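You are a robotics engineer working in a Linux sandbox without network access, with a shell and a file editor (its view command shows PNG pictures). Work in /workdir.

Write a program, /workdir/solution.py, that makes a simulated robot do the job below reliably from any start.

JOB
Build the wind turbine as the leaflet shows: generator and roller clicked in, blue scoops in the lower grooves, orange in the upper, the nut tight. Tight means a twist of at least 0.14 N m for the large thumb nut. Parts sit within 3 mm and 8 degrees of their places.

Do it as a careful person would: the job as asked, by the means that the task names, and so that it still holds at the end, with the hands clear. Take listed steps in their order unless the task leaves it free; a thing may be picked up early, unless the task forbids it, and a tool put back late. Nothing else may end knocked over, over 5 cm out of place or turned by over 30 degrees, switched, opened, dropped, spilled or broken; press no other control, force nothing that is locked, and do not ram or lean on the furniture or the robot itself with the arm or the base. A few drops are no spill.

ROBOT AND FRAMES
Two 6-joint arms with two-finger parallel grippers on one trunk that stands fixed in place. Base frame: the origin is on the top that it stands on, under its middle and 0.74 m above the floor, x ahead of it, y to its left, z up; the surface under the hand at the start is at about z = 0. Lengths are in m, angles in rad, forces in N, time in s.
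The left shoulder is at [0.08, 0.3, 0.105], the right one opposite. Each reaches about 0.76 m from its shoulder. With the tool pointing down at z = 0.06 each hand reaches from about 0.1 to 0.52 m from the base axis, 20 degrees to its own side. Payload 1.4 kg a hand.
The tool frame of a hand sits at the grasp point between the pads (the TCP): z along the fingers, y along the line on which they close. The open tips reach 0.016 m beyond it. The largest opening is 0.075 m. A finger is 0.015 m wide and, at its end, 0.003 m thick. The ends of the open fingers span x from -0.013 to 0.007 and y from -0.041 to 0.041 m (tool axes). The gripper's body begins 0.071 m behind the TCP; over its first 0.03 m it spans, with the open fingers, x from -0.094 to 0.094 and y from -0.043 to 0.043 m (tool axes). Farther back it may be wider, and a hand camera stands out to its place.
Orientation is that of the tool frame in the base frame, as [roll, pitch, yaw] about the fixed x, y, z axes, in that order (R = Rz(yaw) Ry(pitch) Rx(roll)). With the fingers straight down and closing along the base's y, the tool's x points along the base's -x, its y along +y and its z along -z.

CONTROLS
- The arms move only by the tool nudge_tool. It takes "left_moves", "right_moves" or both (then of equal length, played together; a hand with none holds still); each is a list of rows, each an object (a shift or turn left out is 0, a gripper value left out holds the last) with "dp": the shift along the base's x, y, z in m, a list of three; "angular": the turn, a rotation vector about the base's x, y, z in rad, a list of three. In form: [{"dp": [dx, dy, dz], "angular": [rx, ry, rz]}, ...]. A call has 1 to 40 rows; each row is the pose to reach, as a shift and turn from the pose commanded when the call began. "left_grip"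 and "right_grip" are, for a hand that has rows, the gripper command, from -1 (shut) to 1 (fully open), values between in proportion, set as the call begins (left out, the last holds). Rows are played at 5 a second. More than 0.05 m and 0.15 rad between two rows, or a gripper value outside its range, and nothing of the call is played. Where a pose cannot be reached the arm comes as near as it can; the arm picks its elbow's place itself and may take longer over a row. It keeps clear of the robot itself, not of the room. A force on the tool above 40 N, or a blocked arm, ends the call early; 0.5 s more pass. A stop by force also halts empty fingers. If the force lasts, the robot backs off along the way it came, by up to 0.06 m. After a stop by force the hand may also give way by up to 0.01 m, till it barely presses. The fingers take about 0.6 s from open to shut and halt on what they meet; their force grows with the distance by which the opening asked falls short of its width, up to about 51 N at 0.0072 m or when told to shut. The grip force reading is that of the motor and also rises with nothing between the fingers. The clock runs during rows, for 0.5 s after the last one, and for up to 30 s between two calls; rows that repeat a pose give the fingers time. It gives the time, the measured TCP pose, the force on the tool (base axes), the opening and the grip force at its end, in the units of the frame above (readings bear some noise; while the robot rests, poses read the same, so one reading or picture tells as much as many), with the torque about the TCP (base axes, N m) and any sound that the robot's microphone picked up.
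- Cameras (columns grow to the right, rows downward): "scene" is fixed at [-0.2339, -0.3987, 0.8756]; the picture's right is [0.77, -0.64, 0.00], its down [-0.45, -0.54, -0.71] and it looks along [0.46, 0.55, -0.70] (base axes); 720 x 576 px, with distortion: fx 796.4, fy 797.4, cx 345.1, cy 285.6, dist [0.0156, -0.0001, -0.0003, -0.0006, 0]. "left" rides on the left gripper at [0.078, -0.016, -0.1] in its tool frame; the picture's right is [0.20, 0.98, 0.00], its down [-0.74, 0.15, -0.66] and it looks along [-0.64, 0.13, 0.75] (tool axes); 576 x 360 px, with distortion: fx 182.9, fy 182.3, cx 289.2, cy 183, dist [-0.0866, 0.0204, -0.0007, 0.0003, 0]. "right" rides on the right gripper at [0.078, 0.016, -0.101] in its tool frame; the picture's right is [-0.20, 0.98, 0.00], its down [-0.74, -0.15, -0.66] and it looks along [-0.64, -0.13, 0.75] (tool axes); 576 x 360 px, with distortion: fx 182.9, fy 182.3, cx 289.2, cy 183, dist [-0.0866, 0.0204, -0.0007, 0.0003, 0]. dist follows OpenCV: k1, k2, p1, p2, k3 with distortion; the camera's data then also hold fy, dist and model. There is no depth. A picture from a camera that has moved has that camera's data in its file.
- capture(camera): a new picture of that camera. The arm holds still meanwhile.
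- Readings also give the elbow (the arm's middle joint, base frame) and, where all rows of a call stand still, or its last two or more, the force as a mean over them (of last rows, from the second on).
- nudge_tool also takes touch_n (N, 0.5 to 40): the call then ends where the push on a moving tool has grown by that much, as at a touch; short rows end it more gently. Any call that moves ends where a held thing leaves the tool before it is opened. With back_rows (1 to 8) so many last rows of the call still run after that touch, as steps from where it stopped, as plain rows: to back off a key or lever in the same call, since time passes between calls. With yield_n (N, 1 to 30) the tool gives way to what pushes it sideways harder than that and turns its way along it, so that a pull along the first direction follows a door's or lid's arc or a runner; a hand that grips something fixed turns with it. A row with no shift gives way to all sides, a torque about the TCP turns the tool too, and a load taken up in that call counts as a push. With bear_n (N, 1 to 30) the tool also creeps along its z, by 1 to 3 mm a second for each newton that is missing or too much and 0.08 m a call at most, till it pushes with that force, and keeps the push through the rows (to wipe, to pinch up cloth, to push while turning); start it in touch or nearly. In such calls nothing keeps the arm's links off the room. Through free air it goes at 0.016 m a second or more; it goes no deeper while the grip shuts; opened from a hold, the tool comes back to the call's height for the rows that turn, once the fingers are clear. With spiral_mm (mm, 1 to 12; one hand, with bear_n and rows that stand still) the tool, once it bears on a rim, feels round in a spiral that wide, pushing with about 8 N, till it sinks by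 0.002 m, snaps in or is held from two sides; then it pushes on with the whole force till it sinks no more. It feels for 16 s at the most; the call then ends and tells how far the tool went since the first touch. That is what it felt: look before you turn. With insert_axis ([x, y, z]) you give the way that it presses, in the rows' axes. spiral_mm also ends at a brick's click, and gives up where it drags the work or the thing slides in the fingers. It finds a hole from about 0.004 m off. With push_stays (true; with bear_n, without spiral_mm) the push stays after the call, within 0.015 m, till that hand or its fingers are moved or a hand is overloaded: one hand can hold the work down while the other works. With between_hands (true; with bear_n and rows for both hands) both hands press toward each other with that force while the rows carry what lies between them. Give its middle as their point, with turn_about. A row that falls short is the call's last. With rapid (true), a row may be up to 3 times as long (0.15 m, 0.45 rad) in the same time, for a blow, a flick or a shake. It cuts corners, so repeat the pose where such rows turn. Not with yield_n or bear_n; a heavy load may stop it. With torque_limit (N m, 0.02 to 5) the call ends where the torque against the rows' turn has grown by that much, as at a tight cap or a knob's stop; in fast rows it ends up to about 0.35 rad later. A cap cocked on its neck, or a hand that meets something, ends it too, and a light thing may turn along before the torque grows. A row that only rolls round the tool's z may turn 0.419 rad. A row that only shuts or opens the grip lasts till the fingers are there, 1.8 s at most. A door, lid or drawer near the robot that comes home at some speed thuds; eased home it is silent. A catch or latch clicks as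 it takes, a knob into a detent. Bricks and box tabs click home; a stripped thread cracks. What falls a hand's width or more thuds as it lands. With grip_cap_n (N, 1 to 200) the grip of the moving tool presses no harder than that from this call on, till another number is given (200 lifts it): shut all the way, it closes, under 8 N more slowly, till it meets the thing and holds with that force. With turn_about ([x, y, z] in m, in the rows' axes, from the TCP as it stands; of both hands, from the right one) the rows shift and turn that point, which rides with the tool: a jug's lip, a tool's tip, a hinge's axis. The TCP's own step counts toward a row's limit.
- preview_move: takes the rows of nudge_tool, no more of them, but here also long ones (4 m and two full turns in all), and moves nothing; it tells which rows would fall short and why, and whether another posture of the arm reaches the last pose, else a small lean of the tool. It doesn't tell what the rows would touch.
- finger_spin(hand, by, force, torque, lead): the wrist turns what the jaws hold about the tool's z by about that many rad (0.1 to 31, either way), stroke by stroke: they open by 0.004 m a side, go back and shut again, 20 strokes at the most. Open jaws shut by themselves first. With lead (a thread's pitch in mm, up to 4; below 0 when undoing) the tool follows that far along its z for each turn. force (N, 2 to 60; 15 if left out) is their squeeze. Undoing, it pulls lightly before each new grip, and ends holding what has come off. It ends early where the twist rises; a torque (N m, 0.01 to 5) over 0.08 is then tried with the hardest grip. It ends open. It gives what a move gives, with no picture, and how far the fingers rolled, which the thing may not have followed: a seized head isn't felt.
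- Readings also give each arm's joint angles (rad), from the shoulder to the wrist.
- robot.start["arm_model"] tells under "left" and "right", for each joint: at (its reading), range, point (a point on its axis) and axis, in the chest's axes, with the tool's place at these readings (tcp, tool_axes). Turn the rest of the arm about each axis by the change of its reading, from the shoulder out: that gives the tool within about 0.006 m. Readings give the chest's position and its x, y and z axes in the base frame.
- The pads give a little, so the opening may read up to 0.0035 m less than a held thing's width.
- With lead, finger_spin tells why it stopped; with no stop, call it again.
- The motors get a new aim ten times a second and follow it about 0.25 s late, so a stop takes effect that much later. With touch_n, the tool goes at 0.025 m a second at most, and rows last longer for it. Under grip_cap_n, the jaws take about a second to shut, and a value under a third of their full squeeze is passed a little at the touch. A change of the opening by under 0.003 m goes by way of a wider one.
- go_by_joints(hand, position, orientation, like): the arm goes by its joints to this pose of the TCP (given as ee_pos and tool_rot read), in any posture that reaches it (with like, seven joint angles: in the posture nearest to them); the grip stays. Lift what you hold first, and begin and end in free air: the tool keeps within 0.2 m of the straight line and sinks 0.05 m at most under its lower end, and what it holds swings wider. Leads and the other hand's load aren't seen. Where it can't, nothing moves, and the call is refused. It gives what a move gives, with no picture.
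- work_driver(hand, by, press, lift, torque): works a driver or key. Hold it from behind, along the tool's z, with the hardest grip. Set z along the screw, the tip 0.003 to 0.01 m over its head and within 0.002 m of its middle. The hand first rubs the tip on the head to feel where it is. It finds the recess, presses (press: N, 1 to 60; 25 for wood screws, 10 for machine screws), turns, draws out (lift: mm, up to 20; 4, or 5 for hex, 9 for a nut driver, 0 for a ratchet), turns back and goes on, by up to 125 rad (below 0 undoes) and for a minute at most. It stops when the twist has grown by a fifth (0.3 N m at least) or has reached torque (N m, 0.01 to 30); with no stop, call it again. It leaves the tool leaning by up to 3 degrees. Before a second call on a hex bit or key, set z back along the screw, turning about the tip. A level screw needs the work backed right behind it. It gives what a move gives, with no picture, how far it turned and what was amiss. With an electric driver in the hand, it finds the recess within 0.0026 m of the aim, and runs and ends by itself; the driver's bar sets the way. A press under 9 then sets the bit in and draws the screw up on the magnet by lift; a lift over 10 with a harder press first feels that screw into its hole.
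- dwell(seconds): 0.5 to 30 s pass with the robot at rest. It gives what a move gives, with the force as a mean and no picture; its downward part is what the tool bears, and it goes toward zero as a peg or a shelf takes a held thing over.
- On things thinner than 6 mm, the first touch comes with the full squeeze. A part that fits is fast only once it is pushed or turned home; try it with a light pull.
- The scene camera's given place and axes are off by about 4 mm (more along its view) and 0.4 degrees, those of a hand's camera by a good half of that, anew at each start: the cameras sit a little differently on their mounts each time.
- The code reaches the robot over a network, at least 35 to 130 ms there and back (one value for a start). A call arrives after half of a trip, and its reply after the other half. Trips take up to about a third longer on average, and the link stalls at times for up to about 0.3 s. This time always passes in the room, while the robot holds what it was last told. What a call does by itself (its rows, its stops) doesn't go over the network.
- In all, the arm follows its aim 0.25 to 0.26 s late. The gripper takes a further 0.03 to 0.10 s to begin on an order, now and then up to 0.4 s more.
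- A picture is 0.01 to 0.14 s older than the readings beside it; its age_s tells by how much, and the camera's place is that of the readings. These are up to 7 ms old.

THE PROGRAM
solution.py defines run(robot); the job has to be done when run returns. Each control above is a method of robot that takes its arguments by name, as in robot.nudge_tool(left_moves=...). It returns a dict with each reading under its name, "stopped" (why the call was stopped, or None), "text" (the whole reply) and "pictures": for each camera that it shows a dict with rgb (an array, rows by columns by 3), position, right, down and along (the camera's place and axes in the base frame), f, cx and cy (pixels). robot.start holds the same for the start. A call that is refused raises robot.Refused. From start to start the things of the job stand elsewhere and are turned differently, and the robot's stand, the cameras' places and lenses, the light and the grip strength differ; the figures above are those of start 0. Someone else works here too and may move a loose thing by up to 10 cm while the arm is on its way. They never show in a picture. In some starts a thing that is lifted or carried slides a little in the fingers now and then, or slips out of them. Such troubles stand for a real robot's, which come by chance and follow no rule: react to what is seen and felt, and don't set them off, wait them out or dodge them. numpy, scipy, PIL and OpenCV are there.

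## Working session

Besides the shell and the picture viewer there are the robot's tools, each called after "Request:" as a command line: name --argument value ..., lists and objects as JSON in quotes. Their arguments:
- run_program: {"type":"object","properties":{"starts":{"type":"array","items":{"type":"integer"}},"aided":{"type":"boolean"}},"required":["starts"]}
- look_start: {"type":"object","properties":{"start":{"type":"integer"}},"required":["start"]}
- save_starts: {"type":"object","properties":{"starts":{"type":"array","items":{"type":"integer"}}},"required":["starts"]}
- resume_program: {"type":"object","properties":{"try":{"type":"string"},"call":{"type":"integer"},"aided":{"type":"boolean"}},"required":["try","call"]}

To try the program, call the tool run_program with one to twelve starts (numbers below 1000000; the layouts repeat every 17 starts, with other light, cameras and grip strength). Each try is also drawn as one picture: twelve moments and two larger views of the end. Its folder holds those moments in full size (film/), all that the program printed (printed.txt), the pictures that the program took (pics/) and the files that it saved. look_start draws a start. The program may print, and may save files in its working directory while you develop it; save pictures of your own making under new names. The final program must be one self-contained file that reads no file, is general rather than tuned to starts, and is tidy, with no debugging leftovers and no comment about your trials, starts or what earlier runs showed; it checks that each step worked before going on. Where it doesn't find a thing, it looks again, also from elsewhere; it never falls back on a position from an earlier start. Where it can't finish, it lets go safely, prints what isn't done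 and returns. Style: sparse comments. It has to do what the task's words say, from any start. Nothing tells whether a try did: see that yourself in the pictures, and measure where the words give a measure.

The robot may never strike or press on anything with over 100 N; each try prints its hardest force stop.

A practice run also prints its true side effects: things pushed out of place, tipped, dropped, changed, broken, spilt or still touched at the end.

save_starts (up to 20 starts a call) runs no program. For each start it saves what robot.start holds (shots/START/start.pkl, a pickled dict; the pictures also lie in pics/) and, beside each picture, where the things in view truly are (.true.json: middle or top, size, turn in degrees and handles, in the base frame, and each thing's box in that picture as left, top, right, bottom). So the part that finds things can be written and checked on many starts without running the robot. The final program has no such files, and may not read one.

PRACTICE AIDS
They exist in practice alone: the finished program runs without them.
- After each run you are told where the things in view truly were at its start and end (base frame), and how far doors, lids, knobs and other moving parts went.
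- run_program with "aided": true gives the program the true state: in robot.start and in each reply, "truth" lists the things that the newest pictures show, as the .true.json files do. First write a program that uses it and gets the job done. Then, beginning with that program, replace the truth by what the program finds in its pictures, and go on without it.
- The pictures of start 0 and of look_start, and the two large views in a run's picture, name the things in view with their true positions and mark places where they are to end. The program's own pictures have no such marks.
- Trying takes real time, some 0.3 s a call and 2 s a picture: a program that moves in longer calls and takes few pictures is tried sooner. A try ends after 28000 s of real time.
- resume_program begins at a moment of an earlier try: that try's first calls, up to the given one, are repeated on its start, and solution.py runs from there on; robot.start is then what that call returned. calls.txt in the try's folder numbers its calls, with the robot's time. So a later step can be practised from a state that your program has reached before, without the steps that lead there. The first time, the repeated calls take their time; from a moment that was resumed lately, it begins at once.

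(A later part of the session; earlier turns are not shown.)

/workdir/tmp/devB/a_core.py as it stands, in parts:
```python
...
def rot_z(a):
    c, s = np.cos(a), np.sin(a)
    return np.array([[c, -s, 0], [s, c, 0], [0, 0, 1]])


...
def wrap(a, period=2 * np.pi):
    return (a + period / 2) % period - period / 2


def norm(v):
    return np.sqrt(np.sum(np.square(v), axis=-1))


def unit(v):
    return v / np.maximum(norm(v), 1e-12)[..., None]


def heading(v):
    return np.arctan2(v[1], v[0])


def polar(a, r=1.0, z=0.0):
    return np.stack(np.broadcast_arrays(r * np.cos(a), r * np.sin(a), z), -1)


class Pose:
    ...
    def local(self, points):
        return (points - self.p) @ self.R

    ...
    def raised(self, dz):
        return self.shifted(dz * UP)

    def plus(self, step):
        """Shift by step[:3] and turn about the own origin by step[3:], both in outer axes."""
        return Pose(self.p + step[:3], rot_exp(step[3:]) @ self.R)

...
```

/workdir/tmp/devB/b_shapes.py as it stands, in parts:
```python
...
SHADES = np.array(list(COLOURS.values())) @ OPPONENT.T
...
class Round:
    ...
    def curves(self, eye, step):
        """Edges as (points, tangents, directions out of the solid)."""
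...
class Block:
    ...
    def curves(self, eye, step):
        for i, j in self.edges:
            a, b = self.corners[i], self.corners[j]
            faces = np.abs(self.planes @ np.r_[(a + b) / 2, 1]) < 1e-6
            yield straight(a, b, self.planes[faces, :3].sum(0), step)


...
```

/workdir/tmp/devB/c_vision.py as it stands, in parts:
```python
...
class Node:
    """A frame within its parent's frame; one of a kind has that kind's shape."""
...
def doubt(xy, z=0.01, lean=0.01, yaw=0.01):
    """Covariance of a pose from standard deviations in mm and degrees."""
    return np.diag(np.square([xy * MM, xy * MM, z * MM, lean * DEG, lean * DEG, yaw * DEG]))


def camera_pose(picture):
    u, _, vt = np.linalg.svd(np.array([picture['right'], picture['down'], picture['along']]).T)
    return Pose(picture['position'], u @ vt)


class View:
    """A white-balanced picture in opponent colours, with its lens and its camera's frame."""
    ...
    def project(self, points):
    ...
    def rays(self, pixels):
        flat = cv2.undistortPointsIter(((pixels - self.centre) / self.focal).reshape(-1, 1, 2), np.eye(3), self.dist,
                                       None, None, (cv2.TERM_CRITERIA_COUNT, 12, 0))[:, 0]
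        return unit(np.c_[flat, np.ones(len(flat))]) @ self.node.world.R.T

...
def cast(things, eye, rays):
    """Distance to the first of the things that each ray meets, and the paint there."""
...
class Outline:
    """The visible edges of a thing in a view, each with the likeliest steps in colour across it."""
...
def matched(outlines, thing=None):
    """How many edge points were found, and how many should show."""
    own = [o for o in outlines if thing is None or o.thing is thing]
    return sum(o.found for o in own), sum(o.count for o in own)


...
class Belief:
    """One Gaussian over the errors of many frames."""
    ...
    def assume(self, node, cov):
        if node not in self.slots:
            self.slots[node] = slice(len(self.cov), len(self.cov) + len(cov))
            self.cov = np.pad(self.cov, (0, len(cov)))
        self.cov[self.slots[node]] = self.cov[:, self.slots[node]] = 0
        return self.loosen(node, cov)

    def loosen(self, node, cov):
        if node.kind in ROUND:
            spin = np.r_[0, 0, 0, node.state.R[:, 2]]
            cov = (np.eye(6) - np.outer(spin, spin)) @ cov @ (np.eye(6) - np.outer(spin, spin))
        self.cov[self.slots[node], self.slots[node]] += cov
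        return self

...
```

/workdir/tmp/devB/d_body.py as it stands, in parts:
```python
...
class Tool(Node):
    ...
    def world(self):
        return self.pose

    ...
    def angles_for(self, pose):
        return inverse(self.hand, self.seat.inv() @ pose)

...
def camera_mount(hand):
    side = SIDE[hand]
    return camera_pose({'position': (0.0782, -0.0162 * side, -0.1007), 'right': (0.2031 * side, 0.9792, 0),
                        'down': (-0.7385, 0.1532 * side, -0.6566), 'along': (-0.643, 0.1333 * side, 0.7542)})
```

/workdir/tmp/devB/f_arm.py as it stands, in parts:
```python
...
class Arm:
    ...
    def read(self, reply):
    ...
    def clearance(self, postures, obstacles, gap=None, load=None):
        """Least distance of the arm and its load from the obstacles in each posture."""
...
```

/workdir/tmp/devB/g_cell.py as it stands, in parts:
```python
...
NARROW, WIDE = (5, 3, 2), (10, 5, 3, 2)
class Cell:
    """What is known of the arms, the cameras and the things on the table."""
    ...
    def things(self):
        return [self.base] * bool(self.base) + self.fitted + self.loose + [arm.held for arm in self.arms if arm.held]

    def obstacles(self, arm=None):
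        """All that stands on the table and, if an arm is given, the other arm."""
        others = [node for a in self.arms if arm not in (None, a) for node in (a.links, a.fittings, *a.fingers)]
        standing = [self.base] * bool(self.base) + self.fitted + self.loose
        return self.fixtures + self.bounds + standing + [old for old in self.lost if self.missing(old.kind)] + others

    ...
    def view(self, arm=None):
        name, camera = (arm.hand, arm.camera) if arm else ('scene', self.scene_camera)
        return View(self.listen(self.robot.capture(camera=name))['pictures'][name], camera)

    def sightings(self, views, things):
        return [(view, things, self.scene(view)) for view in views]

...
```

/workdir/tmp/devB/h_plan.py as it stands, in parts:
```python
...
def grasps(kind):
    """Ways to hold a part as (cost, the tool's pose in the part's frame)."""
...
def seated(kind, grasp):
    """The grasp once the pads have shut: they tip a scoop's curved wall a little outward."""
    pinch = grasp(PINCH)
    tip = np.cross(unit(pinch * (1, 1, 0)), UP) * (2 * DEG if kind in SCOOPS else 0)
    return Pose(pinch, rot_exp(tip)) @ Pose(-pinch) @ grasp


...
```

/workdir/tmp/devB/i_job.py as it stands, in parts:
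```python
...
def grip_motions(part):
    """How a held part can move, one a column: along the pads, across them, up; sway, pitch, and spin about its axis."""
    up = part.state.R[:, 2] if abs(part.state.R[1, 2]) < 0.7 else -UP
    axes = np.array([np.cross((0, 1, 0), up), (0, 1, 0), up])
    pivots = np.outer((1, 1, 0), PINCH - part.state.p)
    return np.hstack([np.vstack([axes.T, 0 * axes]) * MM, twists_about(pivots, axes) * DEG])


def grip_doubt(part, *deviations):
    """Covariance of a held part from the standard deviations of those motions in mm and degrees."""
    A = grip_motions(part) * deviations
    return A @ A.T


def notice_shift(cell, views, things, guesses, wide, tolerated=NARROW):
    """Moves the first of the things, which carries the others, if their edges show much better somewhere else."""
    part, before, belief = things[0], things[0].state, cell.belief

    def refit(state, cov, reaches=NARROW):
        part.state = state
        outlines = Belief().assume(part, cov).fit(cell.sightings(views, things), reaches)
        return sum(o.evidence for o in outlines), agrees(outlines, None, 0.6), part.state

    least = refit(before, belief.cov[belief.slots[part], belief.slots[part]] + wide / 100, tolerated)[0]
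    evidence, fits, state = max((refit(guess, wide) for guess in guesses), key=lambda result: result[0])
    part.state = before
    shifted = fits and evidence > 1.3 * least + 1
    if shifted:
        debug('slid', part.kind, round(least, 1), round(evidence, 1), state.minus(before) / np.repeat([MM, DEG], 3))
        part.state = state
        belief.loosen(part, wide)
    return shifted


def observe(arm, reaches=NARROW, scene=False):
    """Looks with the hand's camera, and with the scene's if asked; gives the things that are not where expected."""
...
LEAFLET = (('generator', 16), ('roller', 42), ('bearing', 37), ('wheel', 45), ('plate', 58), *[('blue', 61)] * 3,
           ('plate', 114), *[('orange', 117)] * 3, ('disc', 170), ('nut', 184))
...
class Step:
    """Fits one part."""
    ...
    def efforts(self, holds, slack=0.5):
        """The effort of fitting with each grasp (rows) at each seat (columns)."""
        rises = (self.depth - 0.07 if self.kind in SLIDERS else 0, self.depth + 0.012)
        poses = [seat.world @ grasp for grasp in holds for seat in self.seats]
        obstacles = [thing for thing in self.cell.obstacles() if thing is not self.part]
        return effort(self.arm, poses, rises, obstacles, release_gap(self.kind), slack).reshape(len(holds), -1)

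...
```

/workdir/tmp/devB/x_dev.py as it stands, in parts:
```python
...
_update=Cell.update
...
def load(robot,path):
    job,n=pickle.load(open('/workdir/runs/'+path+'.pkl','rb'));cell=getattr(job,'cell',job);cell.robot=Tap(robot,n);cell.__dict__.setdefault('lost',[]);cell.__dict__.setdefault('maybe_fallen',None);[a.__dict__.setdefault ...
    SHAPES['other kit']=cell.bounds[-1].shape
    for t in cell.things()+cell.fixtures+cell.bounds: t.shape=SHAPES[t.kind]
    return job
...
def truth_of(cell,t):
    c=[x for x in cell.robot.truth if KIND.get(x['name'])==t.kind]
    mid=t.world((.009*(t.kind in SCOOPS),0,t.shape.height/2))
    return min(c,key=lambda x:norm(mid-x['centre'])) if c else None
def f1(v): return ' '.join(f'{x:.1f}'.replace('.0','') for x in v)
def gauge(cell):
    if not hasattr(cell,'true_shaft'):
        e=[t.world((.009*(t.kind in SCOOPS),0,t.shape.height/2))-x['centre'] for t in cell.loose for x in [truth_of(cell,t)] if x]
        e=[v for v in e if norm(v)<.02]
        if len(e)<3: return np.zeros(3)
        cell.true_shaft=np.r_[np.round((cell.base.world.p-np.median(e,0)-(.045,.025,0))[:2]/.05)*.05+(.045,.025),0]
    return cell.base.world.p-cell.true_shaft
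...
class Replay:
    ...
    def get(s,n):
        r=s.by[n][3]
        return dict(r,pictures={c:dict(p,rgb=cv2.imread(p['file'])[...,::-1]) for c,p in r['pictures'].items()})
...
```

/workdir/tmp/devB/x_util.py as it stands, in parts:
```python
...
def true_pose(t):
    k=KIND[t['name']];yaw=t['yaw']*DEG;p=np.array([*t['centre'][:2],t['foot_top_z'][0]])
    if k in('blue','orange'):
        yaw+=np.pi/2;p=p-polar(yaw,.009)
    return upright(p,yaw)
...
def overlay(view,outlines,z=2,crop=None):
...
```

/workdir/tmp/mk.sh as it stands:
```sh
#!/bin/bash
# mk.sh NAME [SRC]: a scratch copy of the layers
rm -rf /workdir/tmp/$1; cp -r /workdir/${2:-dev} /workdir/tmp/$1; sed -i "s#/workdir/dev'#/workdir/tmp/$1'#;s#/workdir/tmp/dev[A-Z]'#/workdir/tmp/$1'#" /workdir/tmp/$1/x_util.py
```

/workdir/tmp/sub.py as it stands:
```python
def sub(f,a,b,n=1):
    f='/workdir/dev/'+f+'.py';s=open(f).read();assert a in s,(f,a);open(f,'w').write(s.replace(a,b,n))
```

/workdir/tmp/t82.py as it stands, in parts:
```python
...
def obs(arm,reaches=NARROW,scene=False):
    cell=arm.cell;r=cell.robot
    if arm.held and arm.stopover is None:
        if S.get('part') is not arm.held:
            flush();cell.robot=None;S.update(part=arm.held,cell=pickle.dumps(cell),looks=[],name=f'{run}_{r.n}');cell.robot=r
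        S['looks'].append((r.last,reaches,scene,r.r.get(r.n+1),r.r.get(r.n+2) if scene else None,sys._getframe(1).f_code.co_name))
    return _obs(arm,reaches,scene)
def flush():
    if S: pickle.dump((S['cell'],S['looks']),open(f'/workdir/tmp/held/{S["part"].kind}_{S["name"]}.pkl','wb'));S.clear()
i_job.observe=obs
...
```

```bash
cd /workdir && sed -i "s/arm.stopover is None/getattr(arm,'stopover',None) is None/; s/    if S: pickle.dump/    if S and S['looks'][-1][-1] in ('enter','set_down') and any(l[-1]=='enter' for l in S['looks']): pickle.dump/; s/'wb'));S.clear()/'wb'))\n    S.clear()/" tmp/t82.py && bash tmp/mk.sh devD dev_043 && bash tmp/mk.sh devE dev_044 && bash tmp/mk.sh devF dev_046
(DEV=/workdir/tmp/devD python3 tmp/t82.py '043_start107' 5 6 7; DEV=/workdir/tmp/devE python3 tmp/t82.py '044_start130' 9 10 11; DEV=/workdir/tmp/devF python3 tmp/t82.py '046_start139' 9 10 11; DEV=/workdir/tmp/devC python3 tmp/t82.py '050*' 5 6 7 9 10 11) > tmp/C.txt 2>&1 &
cat > tmp/t83.py <<'E'
"""the pictures of 064_start209 as a test case"""
import sys,os,json;sys.path.insert(0,'/workdir/dev')
from x_dev import *
import glob
cell,looks=pickle.load(open(glob.glob('/workdir/tmp/held/blue_065*')[0],'rb'));D='/workdir/runs/064_start209/pics/'
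def pic(name):
    p=json.load(open(D+name+'.json'));p['rgb']=cv2.imread(D+name+'.png')[...,::-1];return p
new=[]
for k,reach,scene,who,tr in ((323,WIDE,0,'pick',0),(325,(8,4,2),1,'approach',0),(329,NARROW,0,'enter',66),(338,NARROW,0,'enter',67),(352,NARROW,0,'enter',68)):
    tool=camera_pose(pic(f'{k}_left'))@camera_mount('left').inv()
    truth=pickle.load(open(f'/workdir/runs/0{tr}_start209/moment.pkl','rb'))['truth'] if tr else []
    new.append((dict(looks[0][0],left_ee_pos=tool.p,left_tool_rot=Rotation.from_matrix(tool.R).as_euler('xyz'),left_finger_gap=.0038),reach,scene,{'text':'','truth':truth,'pictures':{'left':pic(f'{k}_left')}},scene and {'text':'','pictures':{'scene':pic(f'{k+1}_scene')}},who))
pickle.dump((cell,new),open('/workdir/tmp/held/blue_064_start209_0.pkl','wb'))
E
python3 tmp/t83.py
cat > tmp/t84.py <<'E'
"""t84.py PATTERN [n]: tracks the saved held parts; with n, from so many shaken priors"""
import sys,os,glob;sys.path.insert(0,os.environ.get('DEV','/workdir/dev'));os.chdir('/workdir/tmp/f')
from x_dev import *
import x_dev,i_job
ims=[];S={};N=int(sys.argv[2]) if len(sys.argv)>2 else 0;rng=np.random.default_rng(1)
def look(self,*views,reaches=NARROW):
    o,odd=x_dev._update(self,views,reaches);S['m']=matched([x for x in o if x.view is views[0]],self.arms[0].held)
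    if os.environ.get('PIC'):
        x=Outline(views[0],self.arms[0].held,self.scene(views[0]),2)
        ims.append(overlay(views[0],o+[x],3)[::-1,::-1][450:930,660:1080])
    return odd
Cell.look=look;i_job.debug=lambda *a:S.__setitem__('slid',S['slid']+a[0][0])
class R:
    n=t=0
    def capture(s,camera): return s.rs[camera=='scene']
for f in sorted(glob.glob('/workdir/tmp/held/'+sys.argv[1]+'*.pkl')):
  blob,looks=pickle.load(open(f,'rb'))
  for trial in range(N or 1):
    cell=pickle.loads(blob);r=cell.robot=R();arm=cell.arms[0];h=arm.held;k=0;S['slid']=''
    cell.__dict__.setdefault('lost',[])
    for t in cell.things(): t.shape=SHAPES[t.kind]
    if trial: h.state=h.state.plus(grip_motions(h)@(rng.normal(size=6)*(1,.4,1,1,1.5,3)))
    for reply,reach,scene,a,b,who in looks:
        if who=='set_down' or k>=int(os.environ.get('K',12)): break
        for x in cell.arms: x.read(reply)
        r.rs=a,b;r.truth=a.get('truth') or []
        if who=='approach' or k:
            for p in cell.fitted:
                if p.kind=='plate': cell.belief.loosen(p,doubt(.1,0,0,3))
        if k: cell.belief.loosen(h,grip_doubt(h,*getattr(i_job,'KNOCK',(0.3, 0.1, 0.5, 0.3, 1.5, 1))))
        observe(arm,reach,scene)
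        if who=='enter':
            k+=1;x=truth_of(cell,h)
            if not x: continue
            T=rot_z(-arm.tool.world.yaw);e=T@(h.world((.009,0,.026))-gauge(cell)-x['centre'])*1e3
            print(f.split('/')[-1][:-4],k,'err',f1(e),'yaw',round(wrap(h.world.yaw-true_pose(x).yaw,2*np.pi)/DEG,1),'tilt',x['tilt'],'lean',f1((T@h.world.R[:,2])[:2]/DEG),'found',*S['m'],'grasp',round(np.arccos(-h.state.R[2,2])/DEG),round(heading(h.state.inv()((0.004,0,0.016)))/DEG),S['slid'],flush=True)
if ims: cv2.imwrite('/workdir/tmp/a.png',cv2.resize(np.hstack(ims[:6])[...,::-1],None,fx=.65,fy=.65,interpolation=cv2.INTER_AREA))
E
time python3 tmp/t84.py blue_064 8
```

```text
blue_064_start209_0 1 err -1.1 -1 -0.8 yaw 2.7 tilt 4 lean 4.1 0.8 found 101 109 grasp 38 -11 
blue_064_start209_0 2 err -0.1 -0.3 -0.2 yaw 0.8 tilt 4 lean 2 2.1 found 85 88 grasp 40 -9 
blue_064_start209_0 3 err 1 -1 -0.2 yaw -1.6 tilt 10 lean 1.4 7.8 found 72 86 grasp 47 -3 s
blue_064_start209_0 1 err 4.1 -0.3 -0.9 yaw 3.0 tilt 4 lean -0.8 -0.4 found 110 132 grasp 43 1 
blue_064_start209_0 2 err 5.9 0.3 -0.6 yaw 2.1 tilt 4 lean -4.7 0.8 found 110 132 grasp 47 3 
blue_064_start209_0 3 err 8.1 0.4 -3 yaw -1.3 tilt 10 lean -10.4 4.9 found 90 129 grasp 58 7 s
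blue_064_start209_0 1 err -1.2 -1 -0.9 yaw 2.8 tilt 4 lean 4 0.7 found 99 110 grasp 38 -12 
blue_064_start209_0 2 err -0.2 -0.4 -0.3 yaw 0.9 tilt 4 lean 1.9 2 found 84 86 grasp 40 -10 
blue_064_start209_0 3 err 0.9 -1 -0.3 yaw -1.6 tilt 10 lean 1.3 7.8 found 72 86 grasp 47 -3 s
blue_064_start209_0 1 err 3.3 -0.4 -0.1 yaw 3.0 tilt 4 lean 2.7 0.4 found 107 127 grasp 39 3 
blue_064_start209_0 2 err 2.1 -0.2 0.6 yaw 2.0 tilt 4 lean 2.8 2.2 found 122 126 grasp 40 -1 
blue_064_start209_0 3 err 2.3 -0.7 0.4 yaw -1.7 tilt 10 lean 2.3 8.1 found 70 84 grasp 46 2 s
blue_064_start209_0 1 err 4.9 -0.1 -0.7 yaw 3.1 tilt 4 lean -0.8 -0.3 found 108 131 grasp 43 4 
blue_064_start209_0 2 err 6.5 0.4 -0.3 yaw 2.1 tilt 4 lean -4.5 0.9 found 109 132 grasp 47 6 
blue_064_start209_0 3 err 8.3 0.6 -2.9 yaw -1.3 tilt 10 lean -9.7 5 found 80 131 grasp 57 8 s
blue_064_start209_0 1 err 7.5 0.3 1.1 yaw 3.1 tilt 4 lean 1.7 0.2 found 114 134 grasp 40 15 
blue_064_start209_0 2 err 9 0.9 1.3 yaw 2.2 tilt 4 lean -1.7 1.3 found 108 134 grasp 44 17 
blue_064_start209_0 3 err 10.9 1.4 -1.5 yaw -3.2 tilt 10 lean -6.4 5.6 found 61 90 grasp 54 22 s
blue_064_start209_0 1 err 0 -0.4 -0.5 yaw 0.4 tilt 4 lean 3.2 0.5 found 86 87 grasp 39 -7 
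blue_064_start209_0 2 err 0.6 0 0.1 yaw 0.2 tilt 4 lean 1.6 1.9 found 82 86 grasp 41 -7 
blue_064_start209_0 3 err 1.3 -0.9 -0.1 yaw -1.7 tilt 10 lean 1.6 7.8 found 76 88 grasp 47 -2 s
blue_064_start209_0 1 err 1.3 -0.2 0.2 yaw 0.5 tilt 4 lean 3.5 0.6 found 86 88 grasp 39 -3 
blue_064_start209_0 2 err 1.6 0.2 0.6 yaw 0.3 tilt 4 lean 2 2 found 86 91 grasp 40 -3 
blue_064_start209_0 3 err 1.9 -0.7 0.2 yaw -1.8 tilt 10 lean 1.9 7.9 found 70 84 grasp 46 1 s
real	0m21.531s
user	0m21.208s
sys	0m0.076s
```

```bash
cd /workdir && PYTHONPATH=tmp python3 - <<'E'
from sub import sub
a="        paints = cast(scene, eye, view.rays(np.vstack([pixels - across, pixels + across])))[1].reshape(2, -1)\n"
sub('c_vision',a,"""        paints, close = (cast(things, eye, view.rays(pixels + np.multiply.outer((-gap, gap), across)))[1].reshape(2, -1)
                         for things, gap in ((scene, 1), ([thing], 0.02)))
""")
sub('c_vision',"        good &= (paints != PAINT['unknown']).all(0)\n","""        good &= (paints != PAINT['unknown']).all(0)
        # Where a scoop's two ends nearly line up, only the outer one counts.
        good &= (close[0] != close[1]) | (thing.kind not in SCOOPS)
""")
sub('e_find',"SCOOPS = ('blue', 'orange')\n","")
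sub('b_shapes',"ROUND = (","SCOOPS = ('blue', 'orange')\nROUND = (")
E
bash tmp/mk.sh devG; sed -i "s/shifted = fits and/shifted = False and/" tmp/devG/i_job.py; DEV=/workdir/tmp/devG K=2 python3 tmp/t84.py blue_064 8
```

```text
blue_064_start209_0 1 err 2.9 -0.4 -1.8 yaw 3.1 tilt 4 lean 1.9 0.3 found 71 88 grasp 40 0 
blue_064_start209_0 2 err 4.5 0.3 -1.6 yaw 1.5 tilt 4 lean -1.3 1.3 found 42 52 grasp 44 3 
blue_064_start209_0 1 err 3 -0.4 -1.7 yaw 3.1 tilt 4 lean 0.5 0 found 71 87 grasp 42 -1 
blue_064_start209_0 2 err 4.6 0.3 -1.5 yaw 1.4 tilt 4 lean -2.7 1 found 41 52 grasp 45 1 
blue_064_start209_0 1 err 3.2 -0.4 -1.6 yaw 3.1 tilt 4 lean 1.9 0.3 found 73 88 grasp 40 1 
blue_064_start209_0 2 err 4.8 0.3 -1.4 yaw 1.5 tilt 4 lean -1.4 1.2 found 41 52 grasp 44 4 
blue_064_start209_0 1 err 3.3 -0.3 -1.9 yaw 3.1 tilt 4 lean 1.9 0.3 found 71 88 grasp 40 2 
blue_064_start209_0 2 err 4.9 0.3 -1.5 yaw 1.5 tilt 4 lean -1.2 1.3 found 42 52 grasp 43 4 
blue_064_start209_0 1 err 4.3 -0.2 -1.6 yaw 3.1 tilt 4 lean -0 -0.1 found 69 88 grasp 42 3 
blue_064_start209_0 2 err 5.6 0.5 -1.1 yaw 1.4 tilt 4 lean -2.9 0.9 found 38 52 grasp 45 5 
blue_064_start209_0 1 err 5.4 0 -0.4 yaw 3.1 tilt 4 lean 1.8 0.3 found 72 89 grasp 40 9 
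blue_064_start209_0 2 err 7 0.7 -0.1 yaw 1.5 tilt 4 lean -1.5 1.2 found 37 53 grasp 44 11 
blue_064_start209_0 1 err -0.4 -0.6 -0.4 yaw 3.1 tilt 4 lean 0.9 1.3 found 46 53 grasp 41 -13 
blue_064_start209_0 2 err 0.6 -0 0.4 yaw 1.9 tilt 4 lean -0.8 2.2 found 81 81 grasp 43 -11 
blue_064_start209_0 1 err 3.7 0.1 -2.8 yaw 1.1 tilt 4 lean 2.7 0.5 found 38 56 grasp 39 5 
blue_064_start209_0 2 err 4.8 0.6 -2 yaw 0.9 tilt 4 lean 0.1 1.5 found 39 55 grasp 42 6 
```

```bash
cd /workdir && PIC=1 DEV=/workdir/tmp/devG K=2 python3 tmp/t84.py blue_064
```

```text
blue_064_start209_0 1 err 2.9 -0.4 -1.8 yaw 3.1 tilt 4 lean 1.9 0.3 found 71 88 grasp 40 0 
blue_064_start209_0 2 err 4.5 0.3 -1.6 yaw 1.5 tilt 4 lean -1.3 1.3 found 42 52 grasp 44 3 
```

View /workdir/tmp/a.png

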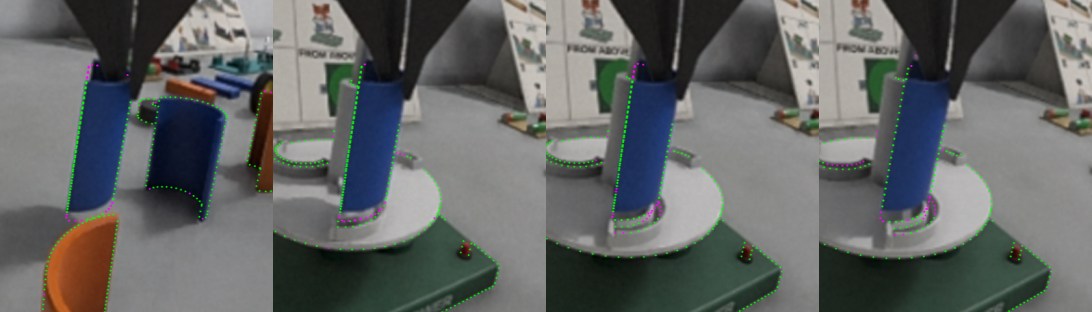

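```bash
cd /workdir && cat > tmp/t85.py <<'E'
import sys,os,glob;sys.path.insert(0,'/workdir/dev')
from x_dev import *
blob,looks=pickle.load(open('/workdir/tmp/held/blue_064_start209_0.pkl','rb'));cell=pickle.loads(blob);arm=cell.arms[0];arm.read(looks[0][0])
view=View(looks[0][3]['pictures']['left'],arm.camera);h=arm.held;pose,eye=h.world,view.node.world.p
for pts,tan,outs in h.shape.solids[0].curves(pose.local(eye),.0017):
    px=view.project(pose(pts));al=unit(view.project(pose(pts+.1*MM*tan))-px);ac=al[:,::-1]*(1,-1)
    print(len(pts),px.mean(0),norm(view.rays(px)-unit(pose(pts)-eye)).max(),[int(np.sum(np.diff(cast([h],eye,view.rays(px+np.multiply.outer((-g,g),ac)))[1].reshape(2,-1),axis=0)!=0)) for g in (.02,.05,.2,1)])
for r in (10,5,3,2):
    o,=Belief().assume(h,grip_doubt(h,1.2,.5,1.3,1.5,1.3,5)).fit(cell.sightings([view],[h]),(r,));b=o.points[:,2]<.001
    print(r,o.count,o.found,o.miss[b],o.weight[b],o.contrast[b,0])
E
python3 tmp/t85.py
```

```text
33 [294.73 171.92] 1.1537776118301384e-15 [19, 19, 19, 21]
33 [304.78 111.2 ] 1.231296898486158e-15 [15, 16, 16, 18]
33 [296.24 172.19] 1.1644117316690922e-15 [0, 0, 0, 14]
33 [306.18 111.48] 1.231296898486158e-15 [0, 0, 0, 0]
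30 [291.69 138.96] 1.2412670766236366e-15 [30, 30, 30, 30]
30 [315.44 132.96] 1.2021721300496787e-15 [1, 1, 11, 30]
30 [315.32 134.1 ] 1.2609709600486848e-15 [10, 10, 10, 30]
30 [313.59 151.02] 1.3042167484290357e-15 [30, 30, 30, 30]
30 [313.67 150.3 ] 1.3042167484290357e-15 [1, 30, 30, 30]
10 63 50 [-3.08  3.64  2.11  1.55  1.48  2.03 -2.18 -1.87 -1.37 -0.74 -0.02] [0.1  0.16 0.45 0.62 0.65 0.47 0.28 0.52 0.68 0.89 1.  ] [0.62 0.64 0.61 0.54 0.54 0.49 0.45 0.39 0.37 0.34 0.33]
5 84 68 [-4.92  2.67  1.1   0.12 -0.16  0.12  0.94  2.24 -2.74 -2.07 -0.99] [0.01 0.06 0.42 0.99 0.98 0.99 0.52 0.1  0.05 0.12 0.49] [0.19 0.72 0.62 0.59 0.55 0.52 0.49 0.41 0.37 0.33 0.3 ]
3 95 77 [21423.15     2.       0.59    -0.45    -0.87    -0.77    -0.24     0.6      1.86    -3.44    -2.94    -1.89] [0.   0.03 0.49 0.45 0.19 0.26 0.87 0.48 0.04 0.   0.01 0.03] [0.   0.36 0.32 0.17 0.17 0.18 0.3  0.31 0.27 0.32 0.31 0.25]
2 97 77 [20037.83     1.82     0.25    -0.96    -0.31     0.41     1.66     1.79  -390.29 -4341.32] [0.   0.   0.6  0.17 0.54 0.68 0.05 0.   0.   0.  ] [0.   0.   0.17 0.18 0.16 0.28 0.22 0.   0.   0.  ]
```

```bash
cd /workdir && PYTHONPATH=tmp python3 - <<'E'
from sub import sub
sub('c_vision',"""        profile = np.einsum('nkc,nc,n->nk', strip, probe, np.clip(dimmed_by, 1, 2.2))
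""","""        # Hues beyond the expected two are cut off: from grey to orange is the same step as from blue to grey.
        low, high = np.einsum('snc,nc->sn', SHADES[paints[:, good], 1:], probe[:, 1:])[..., None]
        hue = np.clip(np.einsum('nkc,nc->nk', strip[..., 1:], probe[:, 1:]),
                      low - np.abs(low) - 0.15, high + np.abs(high) + 0.15)
        profile = (hue + strip[..., 0] * probe[:, :1]) * np.clip(dimmed_by, 1, 2.2)[:, None]
""")
E
bash tmp/mk.sh devG; sed -i "s/shifted = fits and/shifted = False and/" tmp/devG/i_job.py; DEV=/workdir/tmp/devG K=2 python3 tmp/t84.py blue_064 8; echo; bash tmp/mk.sh devH tmp/devG; sed -i "/close\[0\]/d" tmp/devH/c_vision.py;  DEV=/workdir/tmp/devH K=2 python3 tmp/t84.py blue_064 8; cat tmp/C.txt; ls tmp/held | wc -l
```

```text
blue_064_start209_0 1 err 1.4 -0.6 0.8 yaw 3.0 tilt 4 lean 2.6 0.5 found 78 88 grasp 40 -5 
blue_064_start209_0 2 err 2.4 0.1 1.4 yaw 1.2 tilt 4 lean -0.2 1.6 found 49 51 grasp 42 -3 
blue_064_start209_0 1 err 0.5 -0.7 0.3 yaw 3.1 tilt 4 lean 1.2 0.4 found 73 82 grasp 41 -9 
blue_064_start209_0 2 err 1.6 -0 0.9 yaw 1.1 tilt 4 lean -0.9 1.5 found 49 52 grasp 43 -7 
blue_064_start209_0 1 err 1.3 -0.6 0.8 yaw 3.0 tilt 4 lean 2.6 0.5 found 78 88 grasp 40 -5 
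blue_064_start209_0 2 err 2.3 0.1 1.3 yaw 1.2 tilt 4 lean -0.1 1.6 found 49 51 grasp 42 -3 
blue_064_start209_0 1 err 1.7 -0.5 1 yaw 3.0 tilt 4 lean 2.7 0.6 found 79 88 grasp 39 -3 
blue_064_start209_0 2 err 2.8 0.1 1.6 yaw 1.1 tilt 4 lean -0.1 1.6 found 48 51 grasp 42 -2 
blue_064_start209_0 1 err 2.3 -0.5 1.4 yaw 3.1 tilt 4 lean 1.7 0.4 found 78 86 grasp 40 -2 
blue_064_start209_0 2 err 3.3 0.2 1.9 yaw 1.2 tilt 4 lean -1 1.4 found 46 51 grasp 43 -1 
blue_064_start209_0 1 err 3.5 -0.3 2 yaw 3.0 tilt 4 lean 2.8 0.5 found 75 86 grasp 39 3 
blue_064_start209_0 2 err 4.6 0.4 2.7 yaw 1.4 tilt 4 lean -0 1.6 found 45 51 grasp 42 5 
blue_064_start209_0 1 err -0.3 -0.6 -0.3 yaw 3.1 tilt 4 lean 0.9 1.3 found 47 53 grasp 41 -13 
blue_064_start209_0 2 err 0.6 -0 0.4 yaw 1.9 tilt 4 lean -0.9 2.2 found 81 81 grasp 43 -11 
blue_064_start209_0 1 err 0.9 -0.2 -0 yaw 0.5 tilt 4 lean 4.1 0.7 found 52 52 grasp 38 -3 
blue_064_start209_0 2 err 1.6 0.2 0.7 yaw 0.1 tilt 4 lean 1.5 1.7 found 50 53 grasp 41 -4 

blue_064_start209_0 1 err -1.1 -1 -0.8 yaw 2.7 tilt 4 lean 4.1 0.8 found 101 110 grasp 38 -11 
blue_064_start209_0 2 err -0.1 -0.3 -0.2 yaw 0.8 tilt 4 lean 2 2.1 found 85 88 grasp 40 -9 
blue_064_start209_0 1 err -1.5 -1.1 -1.1 yaw 2.7 tilt 4 lean 3.7 0.7 found 96 107 grasp 38 -13 
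blue_064_start209_0 2 err -0.5 -0.4 -0.5 yaw 0.8 tilt 4 lean 1.7 2 found 86 88 grasp 41 -11 
blue_064_start209_0 1 err -1.2 -1 -0.9 yaw 2.7 tilt 4 lean 4 0.7 found 98 109 grasp 38 -12 
blue_064_start209_0 2 err -0.2 -0.4 -0.3 yaw 0.9 tilt 4 lean 1.9 2 found 85 87 grasp 40 -10 
blue_064_start209_0 1 err -1 -0.9 -0.8 yaw 2.7 tilt 4 lean 4.2 0.8 found 102 110 grasp 38 -11 
blue_064_start209_0 2 err 0.1 -0.3 -0.2 yaw 0.8 tilt 4 lean 2.1 2.1 found 84 88 grasp 40 -9 
blue_064_start209_0 1 err -1 -0.9 -0.8 yaw 2.7 tilt 4 lean 4 0.8 found 101 110 grasp 38 -11 
blue_064_start209_0 2 err 0 -0.3 -0.2 yaw 0.8 tilt 4 lean 2 2.1 found 84 87 grasp 40 -9 
blue_064_start209_0 1 err -0.3 -0.8 -0.4 yaw 2.6 tilt 4 lean 4.6 1 found 106 114 grasp 38 -8 
blue_064_start209_0 2 err 0.7 -0.2 0.1 yaw 0.7 tilt 4 lean 2.5 2.2 found 86 89 grasp 40 -6 
blue_064_start209_0 1 err 0 -0.4 -0.5 yaw 0.4 tilt 4 lean 3.2 0.5 found 85 86 grasp 39 -7 
blue_064_start209_0 2 err 0.6 0 0.1 yaw 0.2 tilt 4 lean 1.6 1.9 found 82 86 grasp 41 -7 
blue_064_start209_0 1 err 1.1 -0.3 0.1 yaw 0.5 tilt 4 lean 3.5 0.6 found 86 88 grasp 39 -3 
blue_064_start209_0 2 err 1.5 0.1 0.6 yaw 0.3 tilt 4 lean 1.9 2 found 86 91 grasp 40 -3 
Traceback (most recent call last):
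  File "/workdir/tmp/t82.py", line 6, in <module>
    def obs(arm,reaches=NARROW,scene=False):
                        ^^^^^^
NameError: name 'NARROW' is not defined
Traceback (most recent call last):
  File "/workdir/tmp/t82.py", line 6, in <module>
    def obs(arm,reaches=NARROW,scene=False):
                        ^^^^^^
NameError: name 'NARROW' is not defined
107
```

```bash
cd /workdir && PYTHONPATH=tmp python3 - <<'E'
from sub import sub
a="        paints = cast(scene, eye, view.rays(np.vstack([pixels - across, pixels + across])))[1].reshape(2, -1)\n"
sub('c_vision',"""        paints, close = (cast(things, eye, view.rays(pixels + np.multiply.outer((-gap, gap), across)))[1].reshape(2, -1)
                         for things, gap in ((scene, 1), ([thing], 0.02)))
""",a)
sub('c_vision',"""        # Where a scoop's two ends nearly line up, only the outer one counts.
        good &= (close[0] != close[1]) | (thing.kind not in SCOOPS)
""","")
E
sed -i 's/reaches=NARROW,scene/reaches=(5,3,2),scene/' tmp/t82.py
cat > tmp/cmp2.py <<'E'
import re,sys,numpy as np
for f in sys.argv[1:]:
    R=[l.split() for l in open(f) if ' err ' in l]
    v=np.array([[r[1],*r[3:6],r[7],r[9],*r[11:13],*r[14:16],r[17]] for r in R],float);dt=np.hypot(v[:,6],v[:,7])-v[:,5]
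    for name,m in (('first',v[:,0]==1),('later',v[:,0]>1)):
        if m.any(): print(f,name,m.sum(),'rms along/across/z/yaw',np.sqrt((v[m,1:5]**2).mean(0)).round(2),'tilt',np.sqrt((dt[m]**2).mean()).round(2),'>1.5mm',(np.hypot(v[m,1],v[m,2])>1.5).sum(),'>2.5',(np.hypot(v[m,1],v[m,2])>2.5).sum(),'odd',(v[m,9]==0).sum(),'share',(v[m,8].sum()/v[m,9].sum()).round(3),'slid',sum(len(r)>19 for r,k in zip(R,m) if k))
E
while pgrep -f t82.py >/dev/null; do sleep 5; done
(DEV=/workdir/tmp/devD python3 tmp/t82.py '043_start107' 5 6 7 &  DEV=/workdir/tmp/devE python3 tmp/t82.py '044_start130' 9 10 11; wait) 2>&1 | tail -5; ls tmp/held | wc -l
```

```text
150
```

```bash
cd /workdir && bash tmp/mk.sh devB dev_063; (DEV=/workdir/tmp/devB python3 tmp/t84.py '' > tmp/A.txt 2>&1 & python3 tmp/t84.py '' > tmp/B.txt 2>&1; wait); python3 tmp/cmp2.py tmp/A.txt tmp/B.txt; tail -n 3 tmp/B.txt
```

```text
tmp/A.txt first 101 rms along/across/z/yaw [0.8  0.43 1.02 1.25] tilt 0.64 >1.5mm 5 >2.5 2 odd 0 share 0.901 slid 3
tmp/A.txt later 53 rms along/across/z/yaw [2.22 0.59 0.81 1.41] tilt 2.06 >1.5mm 31 >2.5 15 odd 1 share 0.89 slid 2
tmp/B.txt first 101 rms along/across/z/yaw [0.62 0.43 0.48 0.92] tilt 0.52 >1.5mm 4 >2.5 0 odd 0 share 0.918 slid 1
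tmp/B.txt later 53 rms along/across/z/yaw [1.72 0.43 1.03 0.91] tilt 1.61 >1.5mm 27 >2.5 10 odd 0 share 0.904 slid 3
    return View(self.listen(self.robot.capture(camera=name))['pictures'][name], camera)
                ~~~~~~~~~~~~~~~~~~~~~~~~~~~~~~~~~~~~~~~~~~~~~~~~~~~~~~~~^^^^^^
KeyError: 'left'
```

```bash
cd /workdir && python3 - <<'E'
import glob,pickle,os
for f in sorted(glob.glob('tmp/held/*')):
    L=pickle.load(open(f,'rb'))[1]
    if any('left' not in l[3]['pictures'] or (l[2] and 'scene' not in l[4]['pictures']) for l in L): print('bad',f);os.remove(f)
E
awk '$2>1 || $4^2+$5^2>2' tmp/B.txt | grep " err " | cut -c1-125 | sed 's/start//;s/found //'
```

```text
bad tmp/held/orange_050_start157_655.pkl
blue_043_107_348 1 err -1.5 -0.5 -1 yaw 1.5 tilt 3 lean -0.2 -0.9 22 28 grasp 7 20 
blue_043_107_348 2 err -2.3 -0.5 -1.5 yaw 2.1 tilt 3 lean 0.8 -1 24 28 grasp 6 20 
blue_043_107_348 3 err -3 -0.4 -0.7 yaw 1.9 tilt 3 lean 2.8 -1.1 23 27 grasp 4 21 
blue_043_107_348 4 err -2.6 -0.2 -1.1 yaw 1.5 tilt 3 lean 2.4 -1 24 29 grasp 5 21 
blue_043_107_348 5 err -2 -0.2 -0.1 yaw 1.3 tilt 4 lean 1 -1.2 23 26 grasp 5 21 
blue_043_107_348 6 err -2.6 -0.3 -1.4 yaw 1.3 tilt 4 lean -0.8 -1.3 24 27 grasp 6 21 
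blue_043_107_348 7 err -3 -0.6 -1.2 yaw 1.3 tilt 4 lean 0.3 -1.1 25 28 grasp 5 21 
blue_043_107_348 8 err -2.5 -0.2 -2.1 yaw 1.2 tilt 5 lean 0.1 -1.3 23 29 grasp 4 22 
blue_043_107_348 9 err -2.9 -0.8 -1.8 yaw 1.8 tilt 6 lean -1.3 -1.3 26 29 grasp 5 21 
blue_043_107_348 10 err -1.6 0.2 -2.6 yaw 0.9 tilt 5 lean -1.7 -1 27 29 grasp 6 21 
blue_043_107_348 11 err -2 -0.1 -2.5 yaw 0.9 tilt 6 lean -3.2 -1 25 28 grasp 7 21 
blue_043_107_348 12 err -1.2 0.1 -2.1 yaw 1.6 tilt 5 lean -3.2 -1.3 25 28 grasp 7 21 
blue_043_107_553 2 err 0.5 0.2 0.5 yaw 0.1 tilt 1 lean -1.2 0.2 69 81 grasp 40 -35 
blue_043_107_553 3 err 0.6 0.5 -0.2 yaw 0.6 tilt 0 lean -0.1 0.1 84 87 grasp 40 -34 
blue_043_107_636 2 err -0.9 -0 -0.7 yaw 0.6 tilt 1 lean 0.2 -0.6 23 27 grasp 7 20 
blue_050_151_303 2 err 1.6 0.1 0.3 yaw -0.1 tilt 1 lean -0.3 -0 94 98 grasp 41 -35 
blue_050_151_303 3 err 1.1 -0.2 0.5 yaw 0.0 tilt 1 lean 0.4 0.2 95 101 grasp 41 -35 
blue_050_154_366 2 err -1 0.5 1 yaw 0.4 tilt 1 lean 1.7 -0.3 24 29 grasp 7 17 
blue_050_154_366 3 err -0.6 0.7 0.8 yaw 0.3 tilt 0 lean 1.9 -0.1 25 29 grasp 7 17 
blue_050_154_366 4 err -1.4 0.1 0.8 yaw 0.7 tilt 1 lean 1.9 -0.5 27 31 grasp 6 17 
blue_050_154_366 5 err -1.7 0.1 0.9 yaw 0.2 tilt 3 lean 1.7 -0.8 25 29 grasp 5 19 
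blue_050_154_366 6 err -2.2 0.4 1.4 yaw 0.9 tilt 3 lean 2 -0.6 26 29 grasp 4 19 
blue_050_154_366 7 err -3 -0.1 1.4 yaw 0.2 tilt 3 lean 4.4 -0.6 25 29 grasp 3 20 
blue_050_154_366 8 err -2.9 -0.3 1.3 yaw 0.1 tilt 3 lean 3.5 -0.1 24 29 grasp 3 20 
blue_050_154_366 9 err -2.5 -0.1 1.6 yaw 0.5 tilt 2 lean 3.5 -0.2 24 28 grasp 4 20 
blue_063_183_382 2 err -0.7 0.4 -0 yaw 0.7 tilt 1 lean 1.6 -0.5 25 28 grasp 7 17 
blue_063_185_339 1 err 2.1 0.7 0.6 yaw 0.4 tilt 2 lean -0.9 -0.7 84 85 grasp 42 -41 s
blue_063_185_339 2 err 1.8 0.8 0.5 yaw -0.4 tilt 1 lean -0.2 0 84 90 grasp 42 -40 s
blue_063_185_339 3 err 1.7 0.5 0.4 yaw -0.5 tilt 2 lean 0.8 -0.5 86 87 grasp 41 -41 s
blue_063_185_443 2 err -0.7 0 -0.6 yaw 0.1 tilt 1 lean 1.9 -0.2 19 25 grasp 6 19 
blue_063_185_443 3 err -0.2 0.2 -0.5 yaw 0.0 tilt 1 lean 0.2 -0.4 22 27 grasp 8 19 
blue_063_185_443 4 err 0.1 0.3 -0.9 yaw 0.4 tilt 1 lean -2.9 -0.4 17 27 grasp 10 17 
blue_063_185_443 5 err 1.1 0.4 -0.5 yaw 0.3 tilt 1 lean -3.1 -0.3 17 27 grasp 11 17 
blue_063_185_443 6 err 0.5 -0 -0.2 yaw -0.2 tilt 1 lean -1.4 -0.4 20 26 grasp 10 17 
blue_063_185_443 7 err -0 0.7 -0.3 yaw 0.5 tilt 2 lean -1.7 -1 23 26 grasp 9 17 
blue_063_185_443 8 err -0.8 0.9 0 yaw -0.3 tilt 2 lean 0.8 -1.1 24 29 grasp 7 19 
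blue_063_185_443 9 err -0.9 0.1 0.1 yaw -0.5 tilt 2 lean 0.5 -1.2 24 29 grasp 7 19 
blue_063_185_443 10 err -1.1 0.7 -0.3 yaw -1.0 tilt 4 lean 0.4 -1.6 22 27 grasp 6 19 
blue_063_185_443 11 err -2 0.4 0.1 yaw -0.5 tilt 6 lean -2.2 -2 20 24 grasp 6 20 
blue_063_185_443 12 err -1.5 0.3 0.2 yaw -0.5 tilt 5 lean -0.4 -1.8 24 28 grasp 6 20 
blue_063_186_261 2 err 1.3 0.5 0.6 yaw 0.6 tilt 1 lean -0 0.2 102 107 grasp 40 -21 
blue_063_186_261 3 err 1.8 0.4 1.2 yaw 0.4 tilt 2 lean 0.2 0.3 99 106 grasp 40 -21 
blue_063_187_265 1 err 2.4 -0.2 0.3 yaw -0.1 tilt 1 lean -0.1 0.3 101 106 grasp 40 -15 
blue_063_187_265 2 err 2.9 0.1 0.9 yaw -0.7 tilt 1 lean 0.1 0.3 95 103 grasp 40 -14 
blue_063_187_316 1 err 1.1 -1.2 -0.2 yaw -0.0 tilt 1 lean -0.1 -0.3 93 97 grasp 40 -38 
blue_063_187_360 2 err -0.8 -0.5 -1.4 yaw 0.7 tilt 1 lean 1.2 -0.6 23 27 grasp 7 21 
blue_063_190_359 2 err 1.6 0.6 0.5 yaw 2.1 tilt 1 lean -0.7 0.3 82 84 grasp 39 45 
blue_063_190_359 3 err 1.4 0.1 0.8 yaw 1.4 tilt 1 lean -1.1 -0.2 79 84 grasp 40 45 
blue_063_197_575 2 err -1.7 -0.6 0.5 yaw 0.6 tilt 1 lean 1.8 -0.6 22 26 grasp 6 18 
blue_064_209_0 1 err -1.1 -1 -0.8 yaw 2.7 tilt 4 lean 4.1 0.8 101 110 grasp 38 -11 
blue_064_209_0 2 err -0.1 -0.3 -0.2 yaw 0.8 tilt 4 lean 2 2.1 85 88 grasp 40 -9 
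blue_064_209_0 3 err 1 -1 -0.2 yaw -1.6 tilt 10 lean 1.4 7.8 73 86 grasp 47 -3 s
orange_046_139_655 2 err 1.6 0.4 1.6 yaw -0.9 tilt 2 lean -2.4 -1.2 49 55 grasp 44 -38 
orange_046_139_655 3 err 0.9 0 0.4 yaw -0.6 tilt 2 lean 1.3 -0.5 48 52 grasp 43 -38 
orange_046_139_655 4 err 0.5 0.6 -0.3 yaw -0.6 tilt 1 lean 0.2 -0.5 51 52 grasp 43 -37 
orange_046_139_655 5 err 1.9 0.4 0.2 yaw -0.4 tilt 0 lean -1.3 -0.2 52 53 grasp 45 -37 
orange_046_139_655 6 err 2 0 0.9 yaw -0.6 tilt 1 lean -0.2 -0.4 54 55 grasp 45 -37 
orange_046_139_655 7 err 1.3 -0.2 -0.3 yaw -0.4 tilt 1 lean 0.4 -0.4 55 55 grasp 45 -37 
```

```bash
cd /workdir && cat >> tmp/cmp2.py <<'E'
    for lo,hi in ((0,14),(14,34),(34,60)):
        m=(v[:,0]==1)&(v[:,10]>=lo)&(v[:,10]<hi)
        if m.any() and len(sys.argv)<4: print('   tilt',lo,hi,m.sum(),'mean',v[m,1:5].mean(0).round(2),'sd',v[m,1:5].std(0).round(2),'count',np.percentile(v[m,9],(0,25,50,75)))
E
python3 tmp/cmp2.py tmp/B.txt; mkdir -p tmp/held/multi; for f in $(awk '$2==2{print $1}' tmp/B.txt); do ln -sf ../$f.pkl tmp/held/multi/; done; sed -i "s/getattr(i_job,'KNOCK',(0.3, 0.1, 0.5, 0.3, 1.5, 1))/(eval(os.environ.get('KNOCK','0')) or getattr(i_job,'KNOCK',(0.3, 0.1, 0.5, 0.3, 1.5, 1)))/" tmp/t84.py
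(KNOCK='(.2,.15,.3,.6,.6,1.5)' python3 tmp/t84.py multi/ > tmp/K1.txt 2>&1 & KNOCK='(.1,.15,.2,.4,.3,1)' python3 tmp/t84.py multi/ > tmp/K2.txt 2>&1; wait); (KNOCK='(.2,.3,.3,1,1,2)' python3 tmp/t84.py multi/ > tmp/K3.txt 2>&1 & KNOCK='(0,0,0,0,0,0.01)' python3 tmp/t84.py multi/ > tmp/K4.txt 2>&1; wait); python3 tmp/cmp2.py tmp/K[1-4].txt | grep later
```

```text
tmp/B.txt first 101 rms along/across/z/yaw [0.62 0.43 0.48 0.92] tilt 0.52 >1.5mm 4 >2.5 0 odd 0 share 0.918 slid 1
tmp/B.txt later 53 rms along/across/z/yaw [1.72 0.43 1.03 0.91] tilt 1.61 >1.5mm 27 >2.5 10 odd 0 share 0.904 slid 3
   tilt 0 14 38 mean [-0.04  0.17 -0.    0.18] sd [0.5  0.36 0.42 0.54] count [25. 27. 29. 30.]
   tilt 14 34 27 mean [-0.14  0.03  0.1  -0.48] sd [0.49 0.44 0.55 0.83] count [16. 52. 57. 68.]
   tilt 34 60 36 mean [ 0.24 -0.19  0.18  0.73] sd [0.75 0.43 0.45 0.9 ] count [ 52.    60.    84.5  100.25]
tmp/K1.txt later 53 rms along/across/z/yaw [1.42 0.44 0.79 1.08] tilt 1.49 >1.5mm 17 >2.5 4 odd 0 share 0.907 slid 3
tmp/K2.txt later 53 rms along/across/z/yaw [1.28 0.42 0.81 1.05] tilt 1.31 >1.5mm 15 >2.5 1 odd 0 share 0.908 slid 8
tmp/K3.txt later 53 rms along/across/z/yaw [1.48 0.46 0.9  0.9 ] tilt 1.52 >1.5mm 22 >2.5 4 odd 0 share 0.908 slid 2
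tmp/K4.txt later 53 rms along/across/z/yaw [1.13 0.41 0.67 1.07] tilt 1.37 >1.5mm 12 >2.5 1 odd 0 share 0.853 slid 10
```

```bash
cd /workdir && cat > tmp/t86.py <<'E'
import sys,os,glob;sys.path.insert(0,'/workdir/dev');os.chdir('/workdir/tmp/f')
from x_dev import *
for run in sys.argv[1:]:
    n=pickle.load(open(f'/workdir/runs/{run}/state_s7.pkl','rb'))[1];cell=load(Replay(run,n),f'{run}/state_s7');s=Step(cell,*LEAFLET[7]);arm=s.arm
    costs,holds=zip(*grasps('blue'));fit=s.efforts([seated('blue',g) for g in holds],1.5).min(1);print(run,cell.base.world.p)
    for i in np.argsort(fit+costs)[:9]:
        if np.isinf(fit[i]): break
        g=holds[i];pose=s.seats[0].world.raised(.013);part=Node(pose,None,'blue');eye=(pose@g@arm.camera.state).p
        pts=pose(np.array([polar(a,.018,z) for a in np.linspace(-1.57,1.57,7) for z in (.005,.02,.035)]))
        vis=cast([cell.base]+cell.fitted,eye,unit(pts-eye))[0]>norm(pts-eye)
        free=arm.clearance([arm.tool.angles_for(s.seats[0].world@seated('blue',g))],cell.obstacles(),.01)[0]
        print('  tilt',round(np.arccos(-g.R[2,2])/DEG),'arc',round(heading(g((0.004,0,0.016)))/DEG),'own',round(costs[i],2),'fit',fit[i].round(2),'free',round(free*1e3,1),'vis',''.join(str(v) for v in vis.reshape(7,3).sum(1)))
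E
python3 tmp/t86.py 063_start185 063_start183 063_start190 063_start186
```

```text
063_start185 [ 0.35  0.28 -0.  ]
  tilt 7 arc 18 own 0.3 fit 1.63 free 7.2 vis 0333310
  tilt 7 arc 3 own 0.37 fit 2.22 free 4.5 vis 3333330
  tilt 0 arc 8 own 1.27 fit 1.4 free 14.3 vis 3333330
  tilt 0 arc 23 own 1.2 fit 1.48 free 12.9 vis 0333320
  tilt 0 arc 38 own 1.27 fit 1.66 free 10.4 vis 3300200
  tilt 7 arc 33 own 0.37 fit 2.61 free 4.0 vis 3300200
  tilt 0 arc -7 own 1.47 fit 1.58 free 10.5 vis 3333331
  tilt 0 arc 53 own 1.47 fit 1.89 free 8.4 vis 3333001
  tilt 0 arc -22 own 1.82 fit 2.05 free 6.4 vis 3333333
063_start183 [ 0.34  0.17 -0.  ]
  tilt 7 arc 18 own 0.3 fit 1.92 free 7.5 vis 0333310
  tilt 7 arc 3 own 0.37 fit 2.6 free 4.2 vis 3333331
  tilt 7 arc 33 own 0.37 fit 2.91 free 4.4 vis 3303200
  tilt 0 arc 53 own 1.47 fit 2.84 free 8.4 vis 3333001
  tilt 60 arc -58 own 9.42 fit 2.38 free 3.8 vis 3333333
063_start190 [ 0.3   0.02 -0.  ]
  tilt 7 arc 18 own 0.3 fit 1.88 free 7.6 vis 0333310
  tilt 7 arc 3 own 0.37 fit 2.27 free 6.1 vis 3333330
  tilt 7 arc 33 own 0.37 fit 2.52 free 4.5 vis 3300200
  tilt 0 arc -22 own 1.82 fit 2.59 free 8.0 vis 3333333
063_start186 [0.34 0.48 0.  ]
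  tilt 40 arc 24 own 0.67 fit 1.25 free 9.4 vis 3333333
  tilt 40 arc 9 own 0.6 fit 1.32 free 12.2 vis 3333333
  tilt 40 arc 39 own 0.87 fit 1.32 free 7.5 vis 3333333
  tilt 30 arc 31 own 0.27 fit 2.21 free 4.1 vis 3333333
  tilt 0 arc 8 own 1.27 fit 1.61 free 15.3 vis 3333331
  tilt 7 arc 18 own 0.3 fit 2.63 free 9.0 vis 0333310
  tilt 40 arc -6 own 0.67 fit 2.28 free 12.1 vis 3333333
  tilt 0 arc 23 own 1.2 fit 1.81 free 12.9 vis 0333310
  tilt 7 arc 3 own 0.37 fit 2.8 free 5.4 vis 3333330
```

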